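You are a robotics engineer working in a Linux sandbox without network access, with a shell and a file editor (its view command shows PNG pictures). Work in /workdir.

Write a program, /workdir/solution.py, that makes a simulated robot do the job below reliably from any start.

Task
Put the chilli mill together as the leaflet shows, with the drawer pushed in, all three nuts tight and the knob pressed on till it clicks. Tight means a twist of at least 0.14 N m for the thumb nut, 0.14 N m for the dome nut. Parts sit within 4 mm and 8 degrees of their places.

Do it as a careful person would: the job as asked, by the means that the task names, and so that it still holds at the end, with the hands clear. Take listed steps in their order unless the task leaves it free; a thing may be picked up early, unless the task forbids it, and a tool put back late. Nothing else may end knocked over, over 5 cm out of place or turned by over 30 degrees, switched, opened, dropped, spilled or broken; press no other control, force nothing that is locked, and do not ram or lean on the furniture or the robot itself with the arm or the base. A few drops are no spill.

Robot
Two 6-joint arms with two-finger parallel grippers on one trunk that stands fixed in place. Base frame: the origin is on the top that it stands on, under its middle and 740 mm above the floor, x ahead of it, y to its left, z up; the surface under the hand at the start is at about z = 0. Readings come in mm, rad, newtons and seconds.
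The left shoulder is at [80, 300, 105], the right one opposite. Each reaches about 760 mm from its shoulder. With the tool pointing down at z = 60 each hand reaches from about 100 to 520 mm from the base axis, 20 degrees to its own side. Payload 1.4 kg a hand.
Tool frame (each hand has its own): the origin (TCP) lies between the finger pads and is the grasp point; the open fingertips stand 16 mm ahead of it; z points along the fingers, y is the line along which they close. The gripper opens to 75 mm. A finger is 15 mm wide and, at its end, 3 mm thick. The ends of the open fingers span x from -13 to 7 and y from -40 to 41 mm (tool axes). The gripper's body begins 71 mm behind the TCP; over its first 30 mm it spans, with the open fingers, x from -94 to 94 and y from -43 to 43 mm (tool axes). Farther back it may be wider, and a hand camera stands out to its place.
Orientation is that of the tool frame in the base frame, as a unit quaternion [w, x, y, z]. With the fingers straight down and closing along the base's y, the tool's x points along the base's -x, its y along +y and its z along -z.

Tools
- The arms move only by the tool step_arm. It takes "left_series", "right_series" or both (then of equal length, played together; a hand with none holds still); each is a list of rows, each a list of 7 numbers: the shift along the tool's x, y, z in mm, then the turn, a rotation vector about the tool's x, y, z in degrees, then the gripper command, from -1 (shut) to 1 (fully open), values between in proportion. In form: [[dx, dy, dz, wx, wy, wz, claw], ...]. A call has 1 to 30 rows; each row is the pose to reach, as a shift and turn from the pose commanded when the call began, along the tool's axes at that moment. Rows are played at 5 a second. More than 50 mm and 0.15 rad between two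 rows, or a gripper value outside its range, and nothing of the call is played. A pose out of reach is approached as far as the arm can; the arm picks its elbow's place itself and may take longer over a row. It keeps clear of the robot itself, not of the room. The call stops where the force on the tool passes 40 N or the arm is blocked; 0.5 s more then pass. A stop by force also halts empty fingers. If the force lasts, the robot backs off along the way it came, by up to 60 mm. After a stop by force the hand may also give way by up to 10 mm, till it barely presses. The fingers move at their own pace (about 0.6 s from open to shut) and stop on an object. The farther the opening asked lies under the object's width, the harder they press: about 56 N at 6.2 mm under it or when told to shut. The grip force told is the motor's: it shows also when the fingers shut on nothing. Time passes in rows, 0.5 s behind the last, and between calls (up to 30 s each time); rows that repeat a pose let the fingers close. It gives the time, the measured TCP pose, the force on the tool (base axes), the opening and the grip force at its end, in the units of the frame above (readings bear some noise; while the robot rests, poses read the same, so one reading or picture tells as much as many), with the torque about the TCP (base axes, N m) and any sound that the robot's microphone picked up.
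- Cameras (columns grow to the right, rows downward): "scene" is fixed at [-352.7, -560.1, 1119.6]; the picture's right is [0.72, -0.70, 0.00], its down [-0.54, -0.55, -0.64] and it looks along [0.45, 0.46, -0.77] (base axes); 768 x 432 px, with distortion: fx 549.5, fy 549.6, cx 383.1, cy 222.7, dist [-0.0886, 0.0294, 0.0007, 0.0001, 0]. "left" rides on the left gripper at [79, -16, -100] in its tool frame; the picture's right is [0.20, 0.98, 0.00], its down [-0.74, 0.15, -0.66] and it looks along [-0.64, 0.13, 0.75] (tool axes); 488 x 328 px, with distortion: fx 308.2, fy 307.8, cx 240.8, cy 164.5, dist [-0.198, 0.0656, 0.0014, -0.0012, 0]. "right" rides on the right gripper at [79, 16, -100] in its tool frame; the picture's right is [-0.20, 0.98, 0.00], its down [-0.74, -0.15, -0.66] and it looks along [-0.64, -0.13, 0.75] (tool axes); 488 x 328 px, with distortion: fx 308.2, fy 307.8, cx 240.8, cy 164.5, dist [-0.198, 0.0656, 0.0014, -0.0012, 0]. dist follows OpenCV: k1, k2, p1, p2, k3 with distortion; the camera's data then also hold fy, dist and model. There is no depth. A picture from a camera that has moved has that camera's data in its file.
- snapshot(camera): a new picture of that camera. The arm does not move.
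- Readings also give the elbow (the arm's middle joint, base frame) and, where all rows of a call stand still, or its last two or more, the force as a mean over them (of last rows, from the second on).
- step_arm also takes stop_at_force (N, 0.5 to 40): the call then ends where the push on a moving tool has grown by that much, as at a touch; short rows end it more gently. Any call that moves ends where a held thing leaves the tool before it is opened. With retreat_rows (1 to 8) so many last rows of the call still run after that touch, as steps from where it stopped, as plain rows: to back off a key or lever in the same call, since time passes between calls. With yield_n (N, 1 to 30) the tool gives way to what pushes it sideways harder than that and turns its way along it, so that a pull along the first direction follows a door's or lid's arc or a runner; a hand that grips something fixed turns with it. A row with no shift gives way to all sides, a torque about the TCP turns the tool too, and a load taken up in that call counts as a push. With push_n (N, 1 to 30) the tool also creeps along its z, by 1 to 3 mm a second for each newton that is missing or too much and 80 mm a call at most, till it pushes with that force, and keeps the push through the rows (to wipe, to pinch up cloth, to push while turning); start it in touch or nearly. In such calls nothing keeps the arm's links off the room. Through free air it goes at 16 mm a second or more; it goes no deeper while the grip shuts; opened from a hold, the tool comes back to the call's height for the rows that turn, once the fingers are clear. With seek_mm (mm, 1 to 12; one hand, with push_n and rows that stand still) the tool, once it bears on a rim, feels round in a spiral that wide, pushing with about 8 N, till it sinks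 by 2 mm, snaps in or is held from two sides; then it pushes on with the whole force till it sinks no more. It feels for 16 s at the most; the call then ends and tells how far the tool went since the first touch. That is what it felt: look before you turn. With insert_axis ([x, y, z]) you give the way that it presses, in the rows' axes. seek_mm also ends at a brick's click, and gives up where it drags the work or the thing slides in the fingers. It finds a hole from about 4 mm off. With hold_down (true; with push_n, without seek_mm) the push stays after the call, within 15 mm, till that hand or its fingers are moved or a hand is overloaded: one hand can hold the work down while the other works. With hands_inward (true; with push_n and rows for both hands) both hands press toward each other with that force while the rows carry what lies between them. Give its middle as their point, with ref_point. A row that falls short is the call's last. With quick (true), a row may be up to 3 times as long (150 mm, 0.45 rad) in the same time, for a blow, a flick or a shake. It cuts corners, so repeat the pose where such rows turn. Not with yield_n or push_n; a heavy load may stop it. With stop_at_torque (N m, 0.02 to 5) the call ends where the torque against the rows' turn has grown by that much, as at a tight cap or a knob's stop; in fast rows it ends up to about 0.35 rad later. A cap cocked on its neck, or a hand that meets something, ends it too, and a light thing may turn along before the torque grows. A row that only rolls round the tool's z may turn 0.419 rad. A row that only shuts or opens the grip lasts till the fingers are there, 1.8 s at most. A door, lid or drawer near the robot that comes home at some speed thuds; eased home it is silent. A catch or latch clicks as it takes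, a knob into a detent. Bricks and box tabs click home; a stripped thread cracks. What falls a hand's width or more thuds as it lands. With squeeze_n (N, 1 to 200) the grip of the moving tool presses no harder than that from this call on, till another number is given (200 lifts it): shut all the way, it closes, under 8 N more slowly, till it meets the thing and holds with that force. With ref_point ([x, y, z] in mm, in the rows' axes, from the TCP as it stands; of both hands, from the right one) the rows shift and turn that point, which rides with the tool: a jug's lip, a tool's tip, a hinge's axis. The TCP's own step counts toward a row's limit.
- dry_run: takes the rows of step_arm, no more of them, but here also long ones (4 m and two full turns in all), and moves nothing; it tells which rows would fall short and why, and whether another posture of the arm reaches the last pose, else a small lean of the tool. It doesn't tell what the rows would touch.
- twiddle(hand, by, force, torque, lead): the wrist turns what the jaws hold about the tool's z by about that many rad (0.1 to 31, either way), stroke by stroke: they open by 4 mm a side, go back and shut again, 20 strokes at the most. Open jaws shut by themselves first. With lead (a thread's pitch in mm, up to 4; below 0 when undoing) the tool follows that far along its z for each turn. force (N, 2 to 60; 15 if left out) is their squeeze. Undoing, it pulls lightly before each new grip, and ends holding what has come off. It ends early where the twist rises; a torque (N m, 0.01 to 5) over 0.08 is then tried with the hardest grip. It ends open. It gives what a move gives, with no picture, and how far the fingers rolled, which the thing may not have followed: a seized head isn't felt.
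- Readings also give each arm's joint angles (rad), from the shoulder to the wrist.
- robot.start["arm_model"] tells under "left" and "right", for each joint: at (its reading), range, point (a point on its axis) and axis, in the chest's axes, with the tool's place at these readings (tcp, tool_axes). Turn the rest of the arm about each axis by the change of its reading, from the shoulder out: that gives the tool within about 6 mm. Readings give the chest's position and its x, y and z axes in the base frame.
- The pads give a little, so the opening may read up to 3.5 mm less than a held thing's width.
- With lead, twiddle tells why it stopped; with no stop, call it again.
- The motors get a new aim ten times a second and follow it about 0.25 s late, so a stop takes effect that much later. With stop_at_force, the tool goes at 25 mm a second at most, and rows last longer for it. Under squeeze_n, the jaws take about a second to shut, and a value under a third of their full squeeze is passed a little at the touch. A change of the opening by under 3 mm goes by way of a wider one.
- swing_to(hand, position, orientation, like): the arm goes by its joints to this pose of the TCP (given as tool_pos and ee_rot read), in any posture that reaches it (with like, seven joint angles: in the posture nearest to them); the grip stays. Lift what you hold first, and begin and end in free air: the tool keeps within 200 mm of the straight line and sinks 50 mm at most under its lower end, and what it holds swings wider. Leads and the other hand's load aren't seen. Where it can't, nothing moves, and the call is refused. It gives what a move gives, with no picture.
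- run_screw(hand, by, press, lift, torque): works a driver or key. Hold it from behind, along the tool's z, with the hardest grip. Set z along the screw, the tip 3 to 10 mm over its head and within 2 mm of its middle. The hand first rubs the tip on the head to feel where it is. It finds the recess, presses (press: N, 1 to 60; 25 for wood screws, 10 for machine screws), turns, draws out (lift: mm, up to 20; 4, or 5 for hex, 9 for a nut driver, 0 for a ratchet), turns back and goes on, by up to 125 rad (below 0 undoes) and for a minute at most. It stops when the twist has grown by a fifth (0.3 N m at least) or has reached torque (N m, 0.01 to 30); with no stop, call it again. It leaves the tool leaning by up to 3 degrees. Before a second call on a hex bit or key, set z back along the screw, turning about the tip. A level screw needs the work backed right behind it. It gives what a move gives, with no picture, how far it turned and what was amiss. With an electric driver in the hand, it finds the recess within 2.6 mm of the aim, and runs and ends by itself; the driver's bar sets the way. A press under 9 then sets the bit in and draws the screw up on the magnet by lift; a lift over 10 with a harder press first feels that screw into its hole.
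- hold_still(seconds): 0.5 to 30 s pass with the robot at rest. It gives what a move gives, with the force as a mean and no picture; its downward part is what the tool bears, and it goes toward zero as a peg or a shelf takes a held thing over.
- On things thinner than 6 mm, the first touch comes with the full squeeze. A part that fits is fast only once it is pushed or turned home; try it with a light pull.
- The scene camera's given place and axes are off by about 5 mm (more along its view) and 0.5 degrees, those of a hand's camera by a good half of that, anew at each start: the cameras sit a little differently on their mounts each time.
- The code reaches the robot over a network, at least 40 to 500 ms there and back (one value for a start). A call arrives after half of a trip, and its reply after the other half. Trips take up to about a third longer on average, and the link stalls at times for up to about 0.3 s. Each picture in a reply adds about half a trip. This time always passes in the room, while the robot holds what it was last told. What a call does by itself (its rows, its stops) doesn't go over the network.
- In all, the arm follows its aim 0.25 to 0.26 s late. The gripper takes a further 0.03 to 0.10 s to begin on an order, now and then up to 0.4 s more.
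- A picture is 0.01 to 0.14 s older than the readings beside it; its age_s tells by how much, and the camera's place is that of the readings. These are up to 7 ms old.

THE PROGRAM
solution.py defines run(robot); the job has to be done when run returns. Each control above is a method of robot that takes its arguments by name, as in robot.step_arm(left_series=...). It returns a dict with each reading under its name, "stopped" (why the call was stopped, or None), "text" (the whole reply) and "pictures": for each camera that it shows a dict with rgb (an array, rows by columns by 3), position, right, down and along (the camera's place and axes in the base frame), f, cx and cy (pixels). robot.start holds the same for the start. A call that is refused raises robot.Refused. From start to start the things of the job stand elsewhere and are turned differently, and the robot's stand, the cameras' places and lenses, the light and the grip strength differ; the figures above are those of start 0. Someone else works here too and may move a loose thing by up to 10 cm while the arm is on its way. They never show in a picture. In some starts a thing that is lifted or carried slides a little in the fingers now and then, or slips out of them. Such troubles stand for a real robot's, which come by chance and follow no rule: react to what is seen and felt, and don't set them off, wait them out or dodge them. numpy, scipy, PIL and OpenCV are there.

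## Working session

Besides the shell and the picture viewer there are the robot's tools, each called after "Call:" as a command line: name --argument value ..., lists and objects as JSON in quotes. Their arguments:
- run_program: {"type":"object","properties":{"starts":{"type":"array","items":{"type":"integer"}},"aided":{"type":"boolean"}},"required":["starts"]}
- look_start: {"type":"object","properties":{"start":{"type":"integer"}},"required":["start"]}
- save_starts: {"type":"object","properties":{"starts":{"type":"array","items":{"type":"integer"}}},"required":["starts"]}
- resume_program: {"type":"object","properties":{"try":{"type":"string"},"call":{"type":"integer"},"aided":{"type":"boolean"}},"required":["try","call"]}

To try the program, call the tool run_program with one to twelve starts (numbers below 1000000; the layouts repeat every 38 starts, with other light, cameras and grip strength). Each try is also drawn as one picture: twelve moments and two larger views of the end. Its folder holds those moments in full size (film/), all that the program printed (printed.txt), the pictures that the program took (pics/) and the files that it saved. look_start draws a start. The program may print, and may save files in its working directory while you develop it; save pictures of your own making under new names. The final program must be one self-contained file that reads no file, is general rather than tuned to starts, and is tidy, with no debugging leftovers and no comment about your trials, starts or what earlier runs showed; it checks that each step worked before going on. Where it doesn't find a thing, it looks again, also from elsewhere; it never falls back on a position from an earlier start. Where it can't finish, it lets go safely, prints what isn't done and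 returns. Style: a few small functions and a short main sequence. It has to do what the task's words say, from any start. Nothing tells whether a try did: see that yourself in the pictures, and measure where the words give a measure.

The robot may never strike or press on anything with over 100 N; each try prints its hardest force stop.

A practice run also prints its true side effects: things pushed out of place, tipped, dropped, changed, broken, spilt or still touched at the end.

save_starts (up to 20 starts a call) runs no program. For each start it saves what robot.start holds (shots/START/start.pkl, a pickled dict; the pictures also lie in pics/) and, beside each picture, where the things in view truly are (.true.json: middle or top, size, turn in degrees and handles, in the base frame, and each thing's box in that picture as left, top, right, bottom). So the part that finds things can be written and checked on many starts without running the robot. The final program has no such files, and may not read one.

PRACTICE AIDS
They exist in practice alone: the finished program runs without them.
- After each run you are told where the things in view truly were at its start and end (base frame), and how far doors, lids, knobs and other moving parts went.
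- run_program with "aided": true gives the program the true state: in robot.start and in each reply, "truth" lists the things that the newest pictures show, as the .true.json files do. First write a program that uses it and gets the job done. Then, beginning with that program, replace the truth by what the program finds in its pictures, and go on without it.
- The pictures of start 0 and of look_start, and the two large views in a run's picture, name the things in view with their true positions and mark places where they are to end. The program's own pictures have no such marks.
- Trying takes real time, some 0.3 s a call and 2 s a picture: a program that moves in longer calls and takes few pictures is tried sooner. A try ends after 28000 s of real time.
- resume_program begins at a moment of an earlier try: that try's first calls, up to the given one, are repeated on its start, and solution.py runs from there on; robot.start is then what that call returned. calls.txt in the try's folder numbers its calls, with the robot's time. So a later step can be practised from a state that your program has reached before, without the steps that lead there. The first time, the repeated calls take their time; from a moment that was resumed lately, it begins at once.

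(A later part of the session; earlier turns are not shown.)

```bash
cd /workdir/dev; cat src/30_vision.py src/65_search.py
```

```text
# ---------------------------------------------------------------- seeing

class View:
    """A picture and the pose of its camera."""

    def __init__(self, picture):
        self.rgb = np.asarray(picture['rgb'], np.float32)
        self.smooth = cv2.GaussianBlur(self.rgb, (0, 0), 0.6)
        self.size = np.array(self.rgb.shape[1::-1])
        self.focus = np.array([picture['f'], picture.get('fy', picture['f'])])
        self.centre = np.array([picture['cx'], picture['cy']])
        self.distortion = np.array(picture.get('dist', np.zeros(5)), float)
        axes = np.c_[picture['right'], picture['down'], picture['along']]
        self.pose = frame(Rotation.from_matrix(axes).as_matrix(), picture['position'])
        self.cover, self.near = [], []      # the camera's own hand, and the rest of the robot
        self.white = None

    def project(self, points):
        """Pixels of points in the camera's frame."""
        x, y = (points[..., k] / np.maximum(points[..., 2], 1) for k in (0, 1))
        r = np.minimum(x * x + y * y, 2)
        k1, k2, p1, p2, k3 = self.distortion
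        gain = 1 + r * (k1 + r * (k2 + r * k3))
        return self.centre + self.focus * np.stack([x * gain + 2 * p1 * x * y + p2 * (r + 2 * x * x),
                                                    y * gain + 2 * p2 * x * y + p1 * (r + 2 * y * y)], -1)

    def pixels(self, points):
        return self.project(apply(inv(self.pose), points))

    def inside(self, pixels, margin=3):
        return ((pixels > margin) & (pixels < self.size - 1 - margin)).all(-1)

    def sample(self, image, pixels):
        return cv2.remap(image, np.float32(pixels), None, cv2.INTER_CUBIC, borderMode=cv2.BORDER_REPLICATE)

    @cached_property
    def gradients(self):
        image = 2 * np.sqrt(self.smooth + 15)
        gx, gy = cv2.Sobel(image, -1, 1, 0, scale=1 / 8), cv2.Sobel(image, -1, 0, 1, scale=1 / 8)
        return (gx * gx).sum(2), (gy * gy).sum(2), (gx * gy).sum(2)

    @cached_property
    def grain(self):
        """The direction of the edges as (cos, sin) of twice their normal's angle; zero where there is none."""
        xx, yy, xy = self.gradients
        floor = cv2.GaussianBlur(xx + yy, (0, 0), 2) * 0.3 + 0.25 + 4 * np.median(xx + yy)
        return np.dstack([xx - yy, 2 * xy]) / (xx + yy + floor)[..., None]

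    def tints(self, points):
        """Redness, blueness and brightness, against the white of the board, of the pixels that show points."""
        colours = self.sample(self.smooth, self.pixels(points)[None])[0]
        red, green, blue = np.log((colours.clip(0) + 8) / (self.white + 8)).T
        return np.c_[red - green, blue - green, green]

    def support(self, pixels, normals):
        """How well the picture has edges across these normals, from -1 to 1."""
        grain = self.sample(self.grain, pixels)
        return grain[..., 0] * (normals[:, 0] ** 2 - normals[:, 1] ** 2) + grain[..., 1] * 2 * normals.prod(1)

    def nearest_edges(self, pixels, normals, sigma):
        """Offset along each normal of the likeliest edge, and its strength from 0 to 1."""
        offset = np.arange(-np.ceil(2.5 * sigma) - 1.5, np.ceil(2.5 * sigma) + 1.6, 0.5)
        line = pixels[:, None] + offset[:, None] * normals[:, None]
        sideways = normals[:, None, ::-1] * (1, -1)
        colour = sum(self.sample(self.smooth, line + k * sideways) for k in (-1, 0, 1)) / 3
        grey = colour[:, 1:-1].mean(2).clip(0) + 5
        slope = norm(colour[:, 2:] - colour[:, :-2], axis=2) * grey ** 0.6      # undoes the camera's gamma
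        before, peak, after = slope[:, :-2], slope[:, 1:-1], slope[:, 2:]
        place = offset[2:-2] + np.clip((before - after) / np.minimum(before - 2 * peak + after, -1e-6), -1, 1) / 4
        strength = peak / (grey[:, 1:-1] + 5) ** 1.1 * (peak >= before) * (peak > after)
        best = np.arange(len(pixels)), np.argmax(np.minimum(strength, 3) * np.exp(-0.3 * (place / sigma) ** 2), 1)
        return place[best], np.minimum(strength[best] / 1.5, 1) ** 2

    def unhidden(self, points, things):
        """Which points are in the picture and not behind any of the things."""
        eye = self.pose[:3, 3]
        local = apply(inv(self.pose), points)
        seen = self.inside(self.project(local)) & (local[:, 2] > 20)
        rays = unit(points - eye)
        for thing in things:
            towards = thing.middle - eye
            near = seen & (norm(np.cross(rays, towards), axis=1) < thing.shape.radius)
            if near.any():
                seen[near] = ~hidden(points[near] - eye, apply(thing.pose, thing.shape.faces) - eye)
        return seen

    def edges(self, things, others=()):
        """The edge pieces of things that show, as an array of (middle, extent)."""
        found = []
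        for thing in things:
            index = thing.shape.outline((inv(thing.pose) @ self.pose)[:3, 3])
            points = apply(thing.pose, thing.shape.points[index])
            seen = self.unhidden(points, [t for t in (*things, *others, *self.cover, *self.near) if t is not thing])
            found.append(np.stack([points, thing.shape.pieces[index] @ thing.pose[:3, :3].T], 1)[seen])
        return np.concatenate(found)


@dataclass
class Fit:
    """How far edges had to move about their pivot to meet the picture."""
    twist: np.ndarray
    spread: np.ndarray
    support: float = 0      # mean over the edges
    length: float = 0       # of the edges, in pixels
    weakest: float = 0      # the support of the edges that run in the worst direction
    share: float = 1        # of the thing that shows

    @property
    def evidence(self):
        return (self.support - 0.3) * self.length ** 0.7


def fit_edges(view, edges, pivot, prior, guesses=2, start=None):
    """Move edges by a twist about pivot, with covariance prior, till they lie on those of the picture."""
    if len(edges) < 8:
        return Fit(np.zeros(6), prior)
    camera = inv(view.pose) @ pivot
    ends = apply(inv(pivot), np.stack([edges[:, 0], edges[:, 0] + 0.1 * edges[:, 1]]))

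    def place(x):
        pixels, ahead = view.project(apply(camera @ twist(x), ends))
        nudged = view.project(apply(camera @ twist(x + 0.01 * np.eye(6)), ends[0]))
        lengths = 10 * norm(ahead - pixels, axis=1)
        return pixels, unit(ahead - pixels)[:, ::-1] * (1, -1), lengths, (nudged - pixels).transpose(1, 2, 0) / 0.01

    def refine(x, sigma):
        for sigma in (*np.geomspace(sigma, 0.8, 3 + int(sigma)), 0.6, 0.6):
            pixels, normals, lengths, slopes = place(x)
            offset, strength = view.nearest_edges(pixels, normals, sigma)
            across = np.einsum('nk,nkj->nj', normals, slopes)
            weight = strength * np.minimum(lengths, 8) / 8 / (sigma ** 2 + offset ** 2) * view.inside(pixels)
            information = across.T * weight @ across + inv(prior)
            x = x + np.linalg.solve(information, across.T @ (weight * offset) - np.linalg.solve(prior, x))
        pixels, normals, lengths, _ = place(x)
        support = view.support(pixels[None], normals)[0] * lengths
        by_direction = np.linalg.solve(normals.T * lengths @ normals + np.eye(2), normals.T * support @ normals)
        return Fit(x, inv(information), support.sum() / lengths.sum(), lengths.sum(), np.linalg.eigvals(by_direction).real.min())

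    if start is not None:
        return refine(start, 1.5)
    pixels, normals, lengths, slopes = place(np.zeros(6))
    mean = np.average(slopes, 0, lengths)
    roam = mean @ prior @ mean.T + 0.25 * np.eye(2)
    gain = prior @ mean.T @ inv(roam)
    # What no shift in the picture accounts for; its chief mode is tried both ways if it is large.
    rest = np.linalg.cholesky(prior - gain @ mean @ prior)
    powers, modes = np.linalg.eigh(np.einsum('nki,nkj,n->ij', slopes @ rest, slopes @ rest, lengths / lengths.sum()))
    sigma, fits = np.clip(np.sqrt(powers.sum()), 1.2, 6), []
    for x in np.outer((0, 1.3, -1.3)[:3 if powers[-1] > 20 and guesses > 1 else 1], rest @ modes[:, -1]):
        fits += [refine(x + gain @ s, sigma) for s in best_shifts(view, *place(x)[:3], roam, sigma, guesses)]
    return max(fits, key=lambda f: f.support - 0.004 * f.twist @ np.linalg.solve(prior, f.twist))


def best_shifts(view, pixels, normals, lengths, roam, blur, count):
    """The shifts in the picture, of covariance roam, that bring the most edge pieces onto edges."""
    reach = int(min(3 * np.sqrt(roam.diagonal().max()) + 1, 90))
    pixels = pixels.clip(0, view.size - 1)
    low = np.floor(pixels.min(0)).astype(int)
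    column, row = (np.round(pixels).astype(int) - low).T
    pattern = np.zeros((row.max() + 1, column.max() + 1, 2), np.float32)
    np.add.at(pattern, (row, column),
              np.c_[normals[:, 0] ** 2 - normals[:, 1] ** 2, 2 * normals.prod(1)] * lengths[:, None] / lengths.sum())
    padded = cv2.copyMakeBorder(view.grain, *[reach] * 4, cv2.BORDER_CONSTANT)
    window = padded[low[1]:low[1] + len(pattern) + 2 * reach, low[0]:low[0] + pattern.shape[1] + 2 * reach]
    score = cv2.GaussianBlur(cv2.matchTemplate(window, pattern, cv2.TM_CCORR), (0, 0), blur / 2)
    shifts = np.dstack(np.meshgrid(*[np.arange(-reach, reach + 1)] * 2))
    score = np.float32(score * np.exp(-0.03 * np.einsum('abi,ij,abj->ab', shifts, inv(roam), shifts)))
    peaks = score >= cv2.dilate(score, np.ones((5, 5)))
    return shifts[peaks][np.argsort(-score[peaks])[:count]]


def fit_thing(view, thing, prior, others=(), pivot=None, guesses=2):
    """The pose near thing.pose that fits the picture best, and that fit."""
    pivot = move(*thing.middle) if pivot is None else pivot
    others = [t for t in others if t is not thing]
    fit = fit_edges(view, view.edges([thing], others), pivot, prior, guesses)
    change = pivot @ twist(fit.twist) @ inv(pivot)
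    edges = view.edges([Thing(thing.shape, change @ thing.pose)], others)
    edges = np.stack([apply(inv(change), edges[:, 0]), edges[:, 1] @ change[:3, :3]], 1)
    fit = fit_edges(view, edges, pivot, prior, start=fit.twist)
    return pivot @ twist(fit.twist) @ inv(pivot) @ thing.pose, fit


# ---------------------------------------------------------------- searching

FAIR = 0.44                 # the sureness from which a match is worth a second look


def find_mill(bench):
    """Place the case and its board by the scene camera, with the arms swung aside if they hide it."""
    def fit_at(pivot):
        for play in (45, 6):
            edges = view.edges([Thing(CASE, pivot), Thing(BOARD, pivot @ BOARD_UNDER_CASE)])
            fit = fit_edges(view, edges, pivot, spread(play, play, 0.1, 0.02, 0.02, 1.5), guesses=1 + play // 40)
            pivot = pivot @ twist(fit.twist)
        return pivot, fit

    for swivel in (0, -0.5, 0.3):
        for arm in bench.arms:
            arm.follow(arm.line(move(z=max(200 - arm.tool[2, 3], 0)) @ arm.tool, 150))
            arm.follow(np.r_[swivel * np.sign(arm.base[1]), arm.read[1:]])
        view = View(bench.robot.snapshot(camera='scene')['pictures']['scene'])
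        view.near = bench.fixtures() + [thing for arm in bench.arms for thing in arm.body()]
        pose, fit = max((fit_at(move(x, y, BOARD_TOP)) for x in (240, 380) for y in range(-600, 601, 100)),
                        key=lambda option: option[1].evidence)
        if fit.support > 0.5 and fit.length > 700:
            bench.case, bench.board = Thing(CASE, pose), Thing(BOARD, pose @ BOARD_UNDER_CASE)
            bench.dish = Thing(DISH, bench.board.pose @ DISH_BY_BOARD)
            return
    raise Trouble('the mill is not found')


def outlooks(bench, arm, reaches):
    """Postures above all that may stand on the board, with the hand as steep as the wrist allows."""
    wrists = [(0, 0)] + [(s * yaw, s * roll) for s in (1, -1) for yaw in (0, -0.45) for roll in (0.7, 1.3, 1.85)]
    joints = np.array([straight + (swivel, 0, 0, 0, *wrist) for swivel in np.arange(-1.75, 1.8, 0.35) for wrist in wrists
                       for straight in arm.nearest(move(*arm.base) @ move(np.array(reaches), 0, 180, pitch=180))])
    return joints[bench.posture_cost(arm, joints, OPEN, bench.obstacles() + [Thing(UNSEEN, bench.board.pose)]) < 5]


def clearness(bench, arm, joints, spots):
    """How well, from 0 to 1, the hand's camera shows spots from each of these postures."""
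    cameras = arm.tool_at(joints) @ arm.mount
    local = apply(inv(cameras), spots)
    x, y, z = np.moveaxis(local, -1, 0)
    eyes, distance = cameras[:, None, :3, 3], norm(local, axis=-1)
    clear = (abs(x) < 0.8 * z) & (abs(y) < 0.5 * z) & (distance < 560)
    cover = np.concatenate([apply(inv(arm.mount) @ t.pose, t.shape.faces) for t in hand_cover(np.eye(4), OPEN)])
    clear[clear] = ~hidden(local[clear], cover)
    for share in (0.06, 0.12, 0.2, 0.3):
        clear[clear] = bench.case.distance((spots + share * (eyes - spots))[clear]) > 0
    steepness = (eyes - spots)[..., 2] / distance
    return clear * np.interp(distance, (380, 560), (1, 0)) * np.interp(steepness, (0.35, 0.6), (0, 1))


def sweep(bench, reaches):
    """Pictures from one outlook after another, each chosen to show the most of what is still unseen."""
    spots = table_grid(bench, 25).reshape(-1, 3)
    on_case = spots[:, 2] > CASE_TOP
    want = 1 / (1 + np.maximum(bench.off_board(spots), 0) / 100)
    want += sum(8 * np.exp(-norm((spots - part.middle)[:, :2], axis=1) / 70) for part in bench.lost)
    want *= np.min([thing.distance(spots) for thing in bench.fixtures()], 0) > 0
    want /= want.sum()
    options = [(arm, outlooks(bench, arm, reaches)) for arm in bench.near_arms()]
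    options = [(arm, *option) for arm, joints in options for option in zip(joints, clearness(bench, arm, joints, spots))]

    def gain(arm, joints, shows):
        worth = shows @ want * (1 if arm.error.any() else 0.3) + 0.5 * shows[on_case].mean() * (not arm.error.any())
        return worth / (1 + 0.25 * abs(joints - arm.read).max())

    while options:
        gains = [gain(*option) for option in options]
        if max(gains) < 0.008:
            return
        arm, joints, shows = options.pop(np.argmax(gains))
        with suppress(Trouble):
            arm.set_opening(OPEN)
            go(bench, arm, joints)
            want *= 1 - 0.9 * shows
            yield look(bench, arm)


def table_grid(bench, pitch):
    """Points just over the surfaces on which parts may lie."""
    x, y = np.meshgrid(np.arange(-290, 182, pitch), np.arange(-480, 481, pitch))
    points = apply(bench.board.pose, np.stack([x, y, 0 * x], -1))
    points[..., 2] = bench.level(points) + 9
    return points


def explained(bench, view, things, width):
    """A mask of the lines on which the edges of the board, the dish, the hand and the given things show."""
    mask = np.zeros(view.smooth.shape[:2], np.uint8)
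    for middle, extent in view.edges([bench.board, bench.dish, *view.cover, *things]):
        cv2.polylines(mask, [np.int32(view.pixels(middle + np.outer((-0.6, 0.6), extent)).round())], False, 1, width)
    return mask


def ignore_known(bench, view):
    """Keep the edges of fixed things from passing for those of a loose part."""
    view.grain = view.grain * np.float32(1 - 0.6 * explained(bench, view, [bench.case, *bench.fitted], 3))[..., None]


def oddness(bench, view, grid):
    """From 0 to 1, how full of unexplained edges a picture is at points of the grid; NaN where they are hidden."""
    contrast = np.sqrt(sum(view.gradients[:2]))
    edgy = np.clip(contrast - 0.7 - 2 * np.median(contrast), 0, 1) * (1 - explained(bench, view, bench.things(), 7))
    points = grid.reshape(-1, 3)
    seen = view.unhidden(points, without(bench.obstacles(), *bench.hints) + view.cover + view.near)
    seen &= norm(points - view.pose[:3, 3], axis=1) < 620
    seen = cv2.erode(np.float32(seen.reshape(grid.shape[:2])), np.ones((3, 3)))
    odd = view.sample(cv2.GaussianBlur(edgy, (0, 0), 1.5), view.pixels(grid))
    share = cv2.GaussianBlur(seen, (0, 0), 2.2)
    return np.where(share > 0.6, cv2.GaussianBlur(odd * seen, (0, 0), 2.2), np.nan)


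@cache
def rests(kind):
    """The tilts in which a part can lie, upright first; a round or square one may also lean on something."""
    tilt, turn = np.meshgrid(np.arange(0, 181, 3), np.arange(0, 360 / kind.symmetry, 15))
    poses, points = move(pitch=tilt) @ move(yaw=turn), kind.shape.points[::3]
    height = (poses[..., 2, :3] @ (points.mean(0) - points).T).max(-1)
    stable = (height <= minimum_filter(height, (5, 9), mode=('wrap', 'nearest'))) & (tilt > 0) & ((tilt < 180) | (turn == 0))
    leans = (27, 52, 72, 125)[:3 if kind.shape.radius > 40 else 4] if kind.symmetry > 2 else ()
    tilts = [move(), *poses[stable], *(move(pitch=angle) for angle in leans)]
    return [tilt for tilt in tilts if lean(tilt) < 95 or not kind.reversible]


def likeness(view, kind, points):
    """From 0 to 1, how well the pixels that show each of the points match a kind's colour."""
    mean, play = kind.colour
    return np.exp(-np.square((view.tints(points) - mean) / play).sum(1))


def rough_fits(bench, view, spot, kind, tipped):
    """A quick fit near a spot for each way in which a part may lie."""
    shape, ray, play = kind.shape, view.pose[:3, 3] - spot, 0.45 * kind.shape.radius
    for tilt in rests(kind)[:None if tipped else 1]:
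        for yaw in np.arange(0, 360 / (kind.symmetry if abs(tilt[2, 2]) > 0.999 else 1), 18 if shape.radius > 40 else 30):
            part = Thing(shape, bench.resting(shape, move(*spot, yaw=yaw) @ tilt @ move(*-shape.middle)), kind)
            part.pose = move(*ray[:2] * (part.middle - spot)[2] / ray[2]) @ part.pose
            pivot, edges = move(*part.middle), view.edges([part])
            stride = len(edges) // 70 + 1
            fit = fit_edges(view, edges[::stride] * [[1], [stride]], pivot, spread(play, play, 2, 4, 4, 7), guesses=1)
            part.pose = bench.resting(shape, pivot @ twist(fit.twist) @ inv(pivot) @ part.pose)
            yield part, fit


def temper(bench, view, part, fit):
    """Lower a fit's support if edges of one direction are missing, the colour is wrong or the part would have tipped."""
    points = apply(part.pose, part.shape.points[::3])
    seen = view.unhidden(points, bench.things() + view.cover + view.near)
    fit.support = min(fit.support, fit.weakest + 0.2)
    fit.support *= min(1, 0.5 + 1.7 * likeness(view, part.kind, points[seen]).mean()) if seen.any() else 0
    fit.support -= 0.03 * (lean(part.pose) > 20)
    fit.share = seen.mean()
    return fit


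def matches(bench, view, spot, kind, tipped):
    """Parts of a kind that may explain a spot by their edges and their colour, each with its fit."""
    options = sorted(rough_fits(bench, view, spot, kind, tipped), key=lambda option: -option[1].evidence)
    upright, others = ([option for option in options if (lean(option[0].pose) < 20) == wanted] for wanted in (True, False))
    for part, fit in upright[:3] + others[:4]:
        if fit.support > 0.24:
            part.pose, fit = max((fit_thing(view, Thing(kind.shape, guess, kind), spread(4, 4, 3, 5, 5, 5), bench.things(), guesses=1)
                                  for guess, _ in guesses_for(bench, part)), key=lambda option: option[1].support)
        yield part, temper(bench, view, part, fit)


def identify(bench, view, spot, tipped):
    """The missing part that best explains a spot, and how sure that is."""
    x, y = np.meshgrid(*[np.arange(-18, 19, 3)] * 2)
    patch = spot + np.c_[x.ravel(), y.ravel(), 0 * x.ravel()]
    kinds = [kind for kind in bench.missing() if (likeness(view, kind, patch) > 0.4).mean() > 0.06]
    options = [option for kind in kinds for option in matches(bench, view, spot, kind, tipped)]
    part, fit = max(options, key=lambda option: option[1].evidence, default=(None, None))
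    if not part or any(other.distance(part.middle) < 4 and other.shape.radius >= part.shape.radius for other in bench.loose):
        return None, 0
    mistakes = sum(other.kind is part.kind and norm((other.middle - part.middle)[:2]) < 12 for other in bench.mistakes)
    return part, fit.support * min(1, 0.15 + 1.2 * fit.share) - 0.04 * mistakes


def admit(bench, part, sureness, needed, hints):
    """Count a match as found if it is sure enough or bears out one of the hints; a fair one becomes a hint."""
    fair = sureness > FAIR
    if sureness > needed or fair and any(hint.kind is part.kind and norm(hint.middle - part.middle) < 8 for hint in hints):
        bench.loose = [other for other in bench.loose if part.distance(other.middle) > 2] + [part]
        bench.hints = [hint for hint in bench.hints if hint.kind in bench.missing() and part.distance(hint.middle) > 10]
        return True
    if fair:
        bench.hints.append(part)
    return False


def review(bench, view):
    """Follow the loose parts that a picture should show; one that it does not show is only a hint from now on."""
    for part in list(bench.loose):
        screens = without(bench.things(), part) + view.cover + view.near
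        if view.unhidden(apply(part.pose, part.shape.points[::5]), screens).mean() > 0.7 and not track(bench, view, part, 4):
            bench.loose.remove(part)
            bench.hints.append(part)


def recognise(bench, view, bare, close_to=None):
    """Add the missing parts that a picture shows, and mark in bare where it shows none. Give the odd spots that are left."""
    grid, tried, hints = table_grid(bench, 4), [], list(bench.hints)
    review(bench, view)
    ignore_known(bench, view)
    while True:
        odd = oddness(bench, view, grid)
        bare |= odd < 0.02
        odd = np.nan_to_num(odd) * ~bare
        peaks = (odd > 0.1) & (odd >= maximum_filter(odd, 13))
        for spot in [*grid[peaks][np.argsort(-odd[peaks])], *[close_to] * (close_to is not None)]:
            if all(norm(spot - other) > 20 for other in tried):
                tried.append(spot)
                close = close_to is not None and norm(spot - close_to) < 60
                needed = max(0.46 - 0.03 * bench.vain_looks, 0.36) if close else 0.55
                if admit(bench, *identify(bench, view, spot, close), needed, hints):
                    break
        else:
            return list(grid[peaks])


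def doubtful(bench, doubts, bare):
    """Where odd spots, each given with its picture, suggest that missing parts lie; the likeliest first."""
    grid = table_grid(bench, 4)
    rated = [(spot, *identify(bench, view, spot, True)) for view, spot in doubts
             if not bare.ravel()[norm(grid - spot, axis=2).argmin()] and all(part.distance(spot) > 12 for part in bench.things())]
    return [bench.spot_under(part) if sureness > FAIR else spot
            for spot, part, sureness in sorted(rated, key=lambda rating: -rating[2]) if sureness > 0.15 or bench.vain_looks]


def search(bench, done):
    """Look for the missing parts till done: where they were lost, all over the table, then closely at what is doubtful."""
    def examine(point, looks):
        used = []
        with suppress(Trouble):
            while len(used) < looks and not done():
                used.append(close_look(bench, point, used))
                recognise(bench, used[-1], bare, point)

    for reaches in ((210, 290, 380), (250, 330, 420)):
        bare, doubts, seen = np.zeros(table_grid(bench, 4).shape[:2], bool), [], []
        for part in bench.lost:
            examine(bench.spot_under(part), 1)
        for view in sweep(bench, reaches) if not done() else ():
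            doubts += [(view, spot) for spot in recognise(bench, view, bare)]
            if done():
                break
        for spot in doubtful(bench, doubts, bare) if not done() else ():
            fresh = all(norm(spot - other) > 45 for other in seen) and all(part.distance(spot) > 12 for part in bench.loose)
            if fresh and len(seen) < 8:
                seen.append(spot)
                examine(spot, 2 if len(seen) < 4 else 1)
        bench.lost = [part for part in bench.lost if part.kind in bench.missing()]
        if done():
            break
        bench.vain_looks += 1
    bench.hints = []


def survey(bench):
    find_mill(bench)
    search(bench, lambda: not bench.missing())


def likeliest(bench, views, part):
    """The way to lie, near a part's pose, that two pictures agree on best; and its support in them."""
    def fits(option):
        found = []
        for view, play in zip([*views, *views], (3, 3, 1.5, 1.5)):
            option.pose, fit = fit_thing(view, option, spread(*[play] * 6), bench.things(), guesses=1)
            found.append(temper(bench, view, option, fit))
        return option, found[2:]

    options = [option for view in views for option, fit in matches(bench, view, part.middle, part.kind, True) if fit.support > 0.25]
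    option, found = max(map(fits, [Thing(part.shape, part.pose, part.kind), *options]),
                        key=lambda both: sum(fit.evidence for fit in both[1]))
    return option.pose, sum(fit.support * fit.length for fit in found) / (sum(fit.length for fit in found) + 20)


def scrutinise(bench, part):
    """Settle from two sides how a part lies, or forget it if it is not there."""
    views = [close_look(bench, part.middle)]
    views.append(close_look(bench, part.middle, views))
    for view in views:
        ignore_known(bench, view)
    bench.loose.remove(part)
    pose, support = likeliest(bench, views, part)
    bench.loose.append(part)
    if support > max(0.4 - 0.025 * bench.vain_looks, 0.28):
        part.pose, part.vetted = pose, True
    else:
        bench.vain_looks += 1
        bench.forget(part)


def locate(bench, kind):
    """The loose parts of a kind, looked for anew if none is known. Those that have tipped or were lost are checked."""
    def known():
        return [part for part in bench.loose if part.kind is kind]

    for _ in range(4):
        if not known():
            search(bench, known)
        if not known():
            break
        for part in known():
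            if not part.vetted and (lean(part.pose) > 20 or any(lost.kind is kind for lost in bench.mistakes)):
                scrutinise(bench, part)
        if known():
            return known()
    raise Trouble('the %s is not found' % kind.name)
```

```bash
cd /workdir/dev; cat src/50_plan.py src/70_handle.py
```

```text
# ---------------------------------------------------------------- planning

BLOCKED = 1000              # the cost of a pose that collides or is out of reach
TOO_DEAR = 100
AZIMUTHS = np.arange(0, 360, 10)
TILTS = np.arange(-172.5, 181, 7.5)
SKEWS = [move(z=PAD - abs(angle) / 7, roll=angle) @ move(z=-PAD) for angle in (0, 12, -12, 24, -24, 36, -36)]


@cache
def grips(kind):
    """Tool poses in a part's frame by (azimuth, tilt, height), and what each costs by itself."""
    azimuth, tilt, height = np.meshgrid(AZIMUTHS, TILTS, kind.heights, indexing='ij')
    tools = move(z=height, yaw=azimuth) @ move(pitch=180 - tilt) @ move(z=-PAD)
    hand = hand_balls('left', kind.width + 6.5)
    gap = kind.shape.distance(apply(tools, hand[:, :3])) - hand[:, 3]
    clear = (gap > np.where(hand[:, 2] > -70, 2.5, 8)).all(-1) & (azimuth % kind.grip_step == 0)
    return tools, np.where(clear, ((tilt - 8) / 45) ** 2 + 0.05 * abs(height - kind.heights[0]), BLOCKED)


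def without(things, *unwanted):
    return [thing for thing in things if thing not in unwanted]


def lifted(pose, rise=30):
    """The way straight up from a pose."""
    return move(z=np.linspace(0, rise, 3)) @ pose


def shortfall(share, bulk=0):
    """The cost of having only this share of the room wanted; what is bulky minds the last bit the most."""
    lack = np.maximum(1 - share, 0)
    return (lack ** 2 + bulk * lack ** 6).sum(-1) + BLOCKED * (share < 0).any(-1)


class Bench:
    """What is known of the things around the robot."""

    def __init__(self, robot):
        self.robot, self.sounds = robot, []
        self.arms = [Arm(robot, side, self.sounds) for side in ('left', 'right')]
        self.arms[0].twin, self.arms[1].twin = self.arms[::-1]
        self.case = self.board = self.dish = None
        self.loose, self.fitted = [], []
        self.lost = []                  # parts that are gone from where they were, till they are found again
        self.mistakes = []              # all parts that were ever gone from where they were thought to be
        self.hints = []                 # what may be parts, during a search
        self.vain_looks = 0             # since a part was last picked up; they make the search less choosy
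        self.unsteady = CRANK, KNOB     # fitted parts with too much play to place a camera by

    def near_arms(self):
        return [arm for arm in self.arms if abs(arm.base[1] - self.case.pose[1, 3]) < 760]

    def things(self):
        return [self.case, *self.fitted, *self.loose]

    def missing(self):
        kinds = [part.kind for part in self.loose + self.fitted]
        return [kind for kind in dict.fromkeys(PARTS) if kinds.count(kind) < PARTS.count(kind)]

    def has_snapped(self):
        return bool(re.search('snap|click', str(self.sounds)))

    def off_board(self, points):
        """How far points lie outside the board's outline; below zero inside it."""
        x, y, _ = np.moveaxis(abs((points - self.board.pose[:3, 3]) @ self.board.pose[:3, :3]), -1, 0)
        return corner_distance(x - 160, y - 380)

    def level(self, points):
        """The height of the table, the board, the case or its empty pocket under points."""
        on_case = self.case.distance(points * (1, 1, 0) + (0, 0, 60)) < 0
        pocket = (abs(points - self.case.pose[:3, 3])[..., :2].max(-1) < 18) & (len(self.fitted) < 2)
        return BOARD_TOP * (self.off_board(points) < 0) + CASE_TOP * on_case - 7.5 * pocket

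    def spot_under(self, part):
        return np.r_[part.middle[:2], self.level(part.middle) + 9]

    def way_out(self, part):
        """Poses straight up from a part till it is free; over the case that is above all of the mill."""
        foot = part.pose[:3, 3]
        rise = self.case.pose[2, 3] + (200 if self.fitted[1:] else 110) - foot[2] if self.level(foot) > CASE_TOP else 0
        return lifted(part.pose, max(rise, 30))

    def resting(self, shape, pose):
        """A pose moved up or down till the shape stands on what lies under it."""
        points = apply(pose, shape.points[::3])
        return move(z=(self.level(points) - points[:, 2]).max()) @ pose

    def forget(self, part):
        """A part is not where it was thought to be."""
        self.loose.remove(part)
        self.lost.append(part)
        self.mistakes.append(part)

    def fixtures(self):
        trunk = move(*np.mean([arm.error[9:11] for arm in self.arms], 0))
        return [Thing(MAST_FOOT, trunk), Thing(MAST, trunk @ move(z=80, pitch=-20)),
                *(Thing(ARM_FOOT, trunk @ move(*arm.base)) for arm in self.arms)]

    def obstacles(self):
        around = [self.dish, Thing(DISH_FOOD, self.dish.pose), Thing(WALL, move(*self.board.pose[:2, 3])),
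                  *(Thing(LEAFLET_ROOM, pose) for pose in self.board.pose @ LEAFLETS_BY_BOARD)]
        return [*self.things(), *self.hints, *self.fixtures(), *around]

    def crowding(self, points, radii, room, obstacles):
        """The cost of balls coming near the table, the board and the obstacles."""
        share = (np.minimum(points[..., 2], self.board.distance(points)) - radii) / np.maximum(room - 2.5, 1.5)
        radii, room = np.broadcast_to(radii, share.shape), np.broadcast_to(room, share.shape)
        for thing in obstacles:
            near = ((points - thing.middle) ** 2).sum(-1) < (thing.shape.radius + radii + room) ** 2
            if near.any():
                share[near] = np.minimum(share[near], (thing.distance(points[near]) - radii[near]) / room[near])
        return shortfall(share.clip(-0.1), radii)

    def posture_cost(self, arm, joints, opening, obstacles):
        """What postures cost for being near joint limits, a straight elbow, the robot itself or obstacles."""
        cost = 4 * shortfall((arm.slack(joints) - 0.03) / 0.15) + 25 * np.maximum(0.9 - joints[:, 2], 0) ** 2
        cost += arm.refusal_cost(joints)
        free = cost < BLOCKED
        if free.any():
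            gaps = arm.self_gap(joints[free], arm.twin.read if arm.twin.load else arm.twin.parked)
            cost[free] += 9 * shortfall((gaps[:, None] + 4) / 26) + self.crowding(*arm.balls(joints[free], opening), obstacles) / 2
        return cost

    def stance_costs(self, kind, way, obstacles, so_far=0, skew=move(), dip=0.2):
        """By (arm, azimuth, tilt, height), so_far plus the cost of gripping a part at way[0] and holding it along the way."""
        tools, own = grips(kind)
        tools = tools @ skew
        costs = np.where((own < BLOCKED) & (tools[..., :3, 2] @ way[0][2, :3] < -dip), np.zeros((2, 1, 1, 1)) + so_far, BLOCKED)
        wide = min(kind.width + 12, OPEN)
        stances = [(way[0], 0, wide), (move(z=12) @ way[0], 38, wide)] + [(pose, 0, kind.width) for pose in way[1:]]
        for arm, cost in zip(self.arms, costs):
            for pose, back, opening in stances:
                free = cost < TOO_DEAR
                if free.any():
                    joints = arm.joints_for(pose @ tools[free] @ move(z=-back))
                    cost[free] += self.posture_cost(arm, joints, opening, obstacles + (arm.twin.body() if arm.twin.load else [])) / 2
            free = cost < TOO_DEAR
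            middle, eyes = apply(way[0], kind.shape.middle), (way[0] @ tools[free] @ arm.mount)[:, None, :3, 3]
            sight = middle + np.linspace(0.2, 0.8, 7)[:, None] * (eyes - middle)
            cost[free] += np.minimum(self.crowding(sight, 4, 10, obstacles), 4)
        return np.where(costs < TOO_DEAR, costs, BLOCKED)

    def path_cost(self, arm, path):
        """What joint rows cost for coming near anything with the arm or its load; at speed, they want more room."""
        points, radii, room = arm.balls(path, arm.opening)
        if arm.load:
            carried, sizes = arm.load.shape.filling
            points = np.concatenate([points, apply(arm.tool_at(path) @ arm.grip, carried)], 1)
            radii, room = np.r_[radii, sizes], np.r_[room, [4] * len(carried)]
        rank = np.arange(len(path))[:, None]
        room = np.maximum(room + 16, np.minimum(14 + 6 * np.minimum(rank, rank[::-1]), 45))
        costs = self.crowding(points, radii, room, without(self.obstacles() + arm.twin.body(), arm.load))
        costs[:min(np.argmin(costs >= BLOCKED), 4)] /= 20      # the way out of a tight place
        return (3 * costs + np.clip(18 - arm.self_gap(path, arm.twin.read), 0, 50) ** 2 / 15 + arm.refusal_cost(path) / 2).sum()

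    def route(self, arm, goal):
        """Joint rows from here to the goal, raised and swung in or out as far as what lies between asks."""
        ends = arm.tool_at(np.array([arm.read, goal]))
        x, y, _ = unit((arm.base - ends[:, :3, 3]) * (1, 1, 0)).T[:, None] * np.array([[0], [70], [-60], [-120]])
        heights = np.array([70, 120, 170, 220, 270, 330, 400])[:, None, None]
        options = [[arm.read, goal]]
        options += [[arm.read, np.r_[swivel, end[1:]], goal]
                    for swivel in np.linspace(arm.read[0], goal[0], 7)[1:6] for end in (arm.read, goal)]
        for (rise, fall), *swung in arm.nearest(move(x, y, np.maximum(heights - ends[:, 2, 3], 0)) @ ends):
            options += [[arm.read, rise, *vias, fall, goal] for vias in ([], *swung[:2])]
            options += [[arm.read, *vias, goal] for vias in swung[1:]]
        best, least = None, np.inf
        for path in sorted((arm.through(np.array(vias)) for vias in options), key=len):
            if 0.3 * len(path) < least and (cost := 0.3 * len(path) + self.path_cost(arm, path)) < least:
                best, least = path, cost
        if least >= 3 * BLOCKED:
            raise Trouble('there is no free way for the %s arm' % arm.side)
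        return best[(len(best) - 1) % 2::2]


@dataclass
class Carry:
    """One way to take a part from where it lies to a goal."""
    cost: float
    arm: Arm
    tool: np.ndarray        # the grip, in the part's frame
    goal: np.ndarray
    final: bool = True      # or the goal is a stopover
    skew: np.ndarray = field(default_factory=move)      # the hand closes leaning sideways, and that tips the part

    def pick(self, part):
        return part.pose @ self.tool @ self.skew


def cheapest(costs):
    return np.unravel_index(costs.argmin(), costs.shape)


def free_places(bench, part, obstacles, count=6):
    """Places on the board with room for a part, near it and the mill but apart from each other."""
    x, y = np.meshgrid(np.arange(-110, 111, 20), np.arange(-340, 341, 20))
    places = apply(bench.board.pose, np.c_[x.ravel(), y.ravel(), np.full(x.size, 25)])
    room = np.min([15 - bench.off_board(places), *(thing.distance(places) for thing in obstacles)], 0) - part.kind.width / 2
    worth = np.minimum(room, 65) - 0.08 * sum(norm(places - thing.middle, axis=1) for thing in (part, bench.case))
    found = []
    while len(found) < count and (room > 20).any():
        found.append(places[np.argmax(np.where(room > 20, worth, -np.inf))])
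        room[norm(places - found[-1], axis=1) < 100] = 0
    return found


def stopovers(bench, part, leans, tools):
    """Poses in which a part may be let go on the board, each with the pose that it then rests in.

    The part leans about the line along which one of the tools closes.
    """
    obstacles = [Thing(DRAWER_LANE, bench.case.pose), *without(bench.obstacles(), part)]
    tilts = {tuple(np.round(sign * angle * unit(tool[:3, 1] * (1, 1, 0)))) for tool in tools for angle in leans for sign in (1, -1)}
    for place, tilt, yaw in product(free_places(bench, part, obstacles), sorted(tilts), range(0, 360, 30)):
        angle = norm(tilt)
        final = 0 if angle <= part.kind.tipping else 90 if abs(angle - 90) < 16 else angle
        poses = move(*place, yaw=yaw) @ move(0, 0, 0, *np.outer(unit(np.array(tilt)), (angle, final))) @ move(*-part.shape.middle)
        held, rest = (bench.resting(part.shape, pose) for pose in poses)
        points = apply(held, part.shape.points[::8])
        if bench.off_board(points).max() < -4 and all(thing.distance(points).min() > 16 for thing in obstacles):
            yield held, rest


def pick_costs(bench, part, obstacles):
    """What each grip costs where a part lies, and the index of the skew that it needs."""
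    (tools, own), costs = grips(part.kind), []
    for index, skew in enumerate(SKEWS):
        costs.append(bench.stance_costs(part.kind, bench.way_out(part), obstacles, own + 4 * ((index + 1) // 2), skew))
        for carry, penalty, angle in part.failed:
            near = norm(untwist(inv(tools @ skew) @ carry.tool @ carry.skew)[..., 3:], axis=-1) < angle
            costs[-1][bench.arms.index(carry.arm)] += penalty * near
        if costs[0].min() < 6:
            break
    return np.min(costs, 0), np.argmin(costs, 0)


def plan(bench, part, way, aside=False):
    """The cheapest carry that brings a part to way[0] or, failing that, to where it can be gripped better."""
    kind, obstacles = part.kind, without(bench.obstacles(), part)
    tools, own = grips(kind)
    turns = np.arange(0, len(AZIMUTHS), len(AZIMUTHS) // kind.symmetry)
    there = bench.stance_costs(kind, way, obstacles)
    there = np.array([np.roll(there, -turn, 1) for turn in turns])
    here, skews = pick_costs(bench, part, obstacles)
    direct = here + there + BLOCKED * (aside | (skews > 0))
    turn, side, *grip = cheapest(direct)
    best = Carry(direct.min(), bench.arms[side], tools[tuple(grip)], way[0] @ move(yaw=AZIMUTHS[turns[turn]]))
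    for leans, fee in (([0], 5), ([0.8 * kind.tipping, 90], 12), ([104], 20), ([135, 180], 60)):
        if best.cost < fee + 1 or here.min() >= BLOCKED or leans[0] and lean(part.pose) < 40 and best.cost < BLOCKED:
            break
        for held, rest in stopovers(bench, part, leans, [tools[cheapest(costs)] for costs in here if costs.min() < BLOCKED]):
            first = bench.stance_costs(kind, lifted(held), obstacles, np.where(here + fee < best.cost, here, BLOCKED))
            if first.min() + fee < min(best.cost, TOO_DEAR):
                second = bench.stance_costs(kind, lifted(rest), obstacles, own + there.min(0)).min()
                cost = fee + first.min() + min(second, 60 + lean(rest) / 5) + norm((held - part.pose)[:3, 3]) / 200
                if cost < best.cost:
                    side, *grip = cheapest(first)
                    best = Carry(cost, bench.arms[side], tools[tuple(grip)], held, False, SKEWS[skews[(side, *grip)]])
    return best


# ---------------------------------------------------------------- handling

def regard_load(bench, arm):
    """Check that the load is still held, and correct the grip from a new picture."""
    load = arm.load
    if not arm.holds(load.kind):
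        raise Trouble('the %s is not in the fingers' % load.kind.name)
    view, others = look(bench, arm), without(bench.things(), load)
    pad = arm.tool @ move(z=PAD)
    down = unit(-pad[2, :3] * (1, 0, 1))
    slips = [(1.5, 0, move())] + [(5, 0.1 + slide / 600 + abs(swing) / 900, move(*slide * down, pitch=swing))
                                  for swing in (0, 20, -20, 45, -45) for slide in (0, 10, 20, 30)]
    best = 0.25
    for play, handicap, slip in slips:
        prior = spread(play, 0.4, play, 0.5, 1.5 * play, 0.5)
        prior[3:, 3:] += 9 * np.outer(load.pose[2, :3] @ pad[:3, :3], load.pose[2, :3] @ pad[:3, :3])
        pose, fit = fit_thing(view, Thing(load.shape, pad @ slip @ inv(pad) @ load.pose, load.kind), prior, others, pad)
        if fit.support - handicap > best and fit.length > 60:
            best, arm.grip = fit.support - handicap, inv(arm.tool) @ pose
        if best > 0.42:
            break
    load.pose = arm.tool @ arm.grip


def check_grip(bench, carry):
    """Make sure that the load sits in the fingers about as planned."""
    arm = carry.arm
    regard_load(bench, arm)
    slip = untwist(move(z=-PAD) @ arm.grip @ carry.tool @ move(z=PAD))
    if norm(slip[:3]) > 7 or norm(slip[3:]) > 16:
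        raise Trouble('the %s has slid in the fingers' % arm.load.kind.name)


def best_opening(bench, part, carry):
    """What the pick of a carry costs with the opening that suits it best, and that opening."""
    joints, obstacles = carry.arm.joints_for(carry.pick(part))[None], without(bench.obstacles(), part)
    return min((bench.posture_cost(carry.arm, joints, opening, obstacles)[0] - opening / 20, opening)
               for opening in np.minimum(part.kind.width + np.array([26, 20, 16, 12]), OPEN))


def approach(bench, part, carry):
    """Bring the open hand before a part; tell whether that lies as it was planned for."""
    arm, expected = carry.arm, part.pose
    planned, opening = best_opening(bench, part, carry)
    arm.set_opening(opening)
    part.failed.append((carry, 6, 25))
    travel(bench, arm, move(z=12) @ carry.pick(part) @ move(z=-38))
    support = track(bench, look(bench, arm), part, 5)
    if not support:
        bench.forget(part)
        return False
    if support < 0.52 and not part.vetted:
        part.failed.pop()
        scrutinise(bench, part)
        return False
    change, (cost, opening) = untwist(inv(expected) @ part.pose), best_opening(bench, part, carry)
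    if norm(change[:3]) > 12 or norm(change[3:]) > 15:
        part.failed, part.vetted = [], False
    elif cost > planned + 5:
        part.failed.pop()
    else:
        arm.set_opening(opening)
        return True
    return False


def lift(bench, arm):
    arm.follow(arm.line(bench.way_out(arm.load)[-1] @ inv(arm.load.pose) @ arm.tool, 70))


def grasp(bench, part, carry):
    """Close the hand on a part. If the fingertips stick on what it stands on, lift them and aim higher."""
    arm, rise, sticking = carry.arm, 0, False
    for _ in range(4):
        if sticking:
            rise += 1.5
            arm.follow(arm.line(move(z=8) @ arm.tool))
        sticking = arm.settle(arm.line(move(z=rise) @ carry.pick(part), 70), 1.5, limit=10)
        track(bench, look(bench, arm), part, 2)
        miss = norm((move(z=rise) @ carry.pick(part) - arm.tool)[:3, 3])
        if miss < 2.2 + rise / 3:
            break
    if miss > 6:
        raise Trouble('the hand does not get to the %s' % part.kind.name)
    off = untwist(inv(carry.pick(part)) @ arm.tool)
    arm.set_opening(0, squeeze_n=200)
    if not arm.holds(part.kind):
        let_go(bench, arm)
        bench.forget(part)
        raise Trouble('the fingers do not close on the %s' % part.kind.name)
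    arm.load, arm.grip = part, inv(carry.tool @ twist(off * (1, 0, 1, 0, 1, 0)))


def take(bench, part, carry):
    grasp(bench, part, carry)
    lift(bench, carry.arm)
    check_grip(bench, carry)
    bench.vain_looks = 0


def align(bench, arm, pose, within):
    """Bring the load to a pose in the air, by sight."""
    for _ in range(4):
        arm.settle(arm.line(pose @ inv(arm.grip), 60), 0.8 * within)
        regard_load(bench, arm)
        miss = norm((arm.load.pose - pose)[:3, 3] * (1, 1, 0.4))
        if miss < within + 0.4:
            return
    if miss > within + 2.5:
        raise Trouble('the %s cannot be lined up' % arm.load.kind.name)


def steer(arm, poses, **options):
    """Take the load through poses, whatever it touches."""
    return arm.follow(arm.nearest(poses @ inv(arm.grip), arm.grip[:3, 3]), **options)


def let_go(bench, arm):
    """Open the hand and draw it back along the line that leaves the most room."""
    arm.load = None
    arm.set_opening(arm.opening + 15)
    tool, obstacles = arm.tool, bench.obstacles() + arm.twin.body()
    back, up = -tool[:3, 2], np.array([0, 0, 1])
    level = unit((back - 0.3 * tool[:3, 0]) * (1, 1, 0))

    def cost(path):
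        points, radii, room = arm.balls(path, arm.opening)
        on_the_way = np.minimum(bench.crowding(points, radii, room, obstacles), 30).mean()
        return on_the_way + 0.1 * min(bench.crowding(points[-1], radii, room + 16, obstacles), 300) + len(path) / 10

    paths = [arm.line(move(*length * unit(way)) @ tool, 70) for length in (40, 70)
             for way in (back + 0.15 * up, back + up, up, back + level, level + 0.3 * up)]
    arm.follow(min(paths, key=cost), rest=1)


def set_down(bench, arm, pose):
    """Put the load on the board, and see how it comes to rest."""
    part = arm.load
    travel(bench, arm, move(z=25) @ pose @ inv(arm.grip))
    regard_load(bench, arm)
    arm.settle(arm.line(move(z=6) @ pose @ inv(arm.grip), 60), 1.5, limit=10)
    regard_load(bench, arm)
    steer(arm, move(z=np.array([4, 2, 0, -1, -1.5])) @ pose)
    let_go(bench, arm)
    part.failed, part.vetted = [], False
    if not track(bench, look(bench, arm), part, 4):
        bench.forget(part)


def put_by(bench, arm, choice):
    """Set the load down where the grip that the hand has allows; each further choice is a worse place."""
    part = arm.load
    leans = 0, 0.8 * part.kind.tipping, 90, 104, 135, 180
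    held = np.array([held for held, _ in stopovers(bench, part, leans, [inv(arm.grip)])])
    if not len(held):
        raise Trouble('there is no room to set the %s down' % part.kind.name)
    drops = np.repeat((0, 7, 15), len(held))
    poses = move(z=drops) @ np.tile(held, (3, 1, 1))
    costs = bench.posture_cost(arm, arm.joints_for(poses @ inv(arm.grip)), arm.opening + 15, without(bench.obstacles(), part))
    costs += drops + lean(poses) / 3 + norm((poses - part.pose)[:, :3, 3], axis=1) / 100
    for _ in range(choice):
        costs[norm((poses - poses[np.argmin(costs)])[:, :3, 3], axis=1) < 50] += BLOCKED
    set_down(bench, arm, poses[np.argmin(costs)])


def choose(bench, parts, way, aside=False):
    """The part and the carry that cost the least, among those that the robot allows."""
    for _ in range(30):
        part, carry = min(((part, plan(bench, part, way, aside)) for part in parts), key=lambda option: option[1].cost)
        if carry.cost >= BLOCKED:
            break
        make_room(bench, carry.arm)
        ends = way @ inv(way[0]) @ carry.goal if carry.final else carry.goal[None]
        if all(map(carry.arm.allows, (carry.pick(part), *ends @ carry.tool))):
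            return part, carry
    bench.forget(part)
    raise Trouble('no grip on the %s leads to its place' % part.kind.name)


def fetch(bench, kind, way):
    """Pick up a part with a grip that suits its goal, gripping it anew on the way if need be."""
    for _ in range(7):
        part, carry = choose(bench, locate(bench, kind), way)
        if approach(bench, part, carry):
            take(bench, part, carry)
            if carry.final:
                return carry
            set_down(bench, carry.arm, carry.goal)
    raise Trouble('the %s cannot be picked up' % kind.name)


def recover(bench):
    """After a mishap, get both hands empty and clear."""
    for arm in bench.arms:
        for choice in range(3):
            if arm.load in bench.loose and arm.holds(arm.load.kind):
                with suppress(Trouble):
                    lift(bench, arm)
                with suppress(Trouble):
                    put_by(bench, arm, choice)
        if arm.load in bench.loose:
            bench.forget(arm.load)
        if arm.load or bench.crowding(*arm.balls(arm.read, arm.opening), bench.things()) >= BLOCKED:
            let_go(bench, arm)
```

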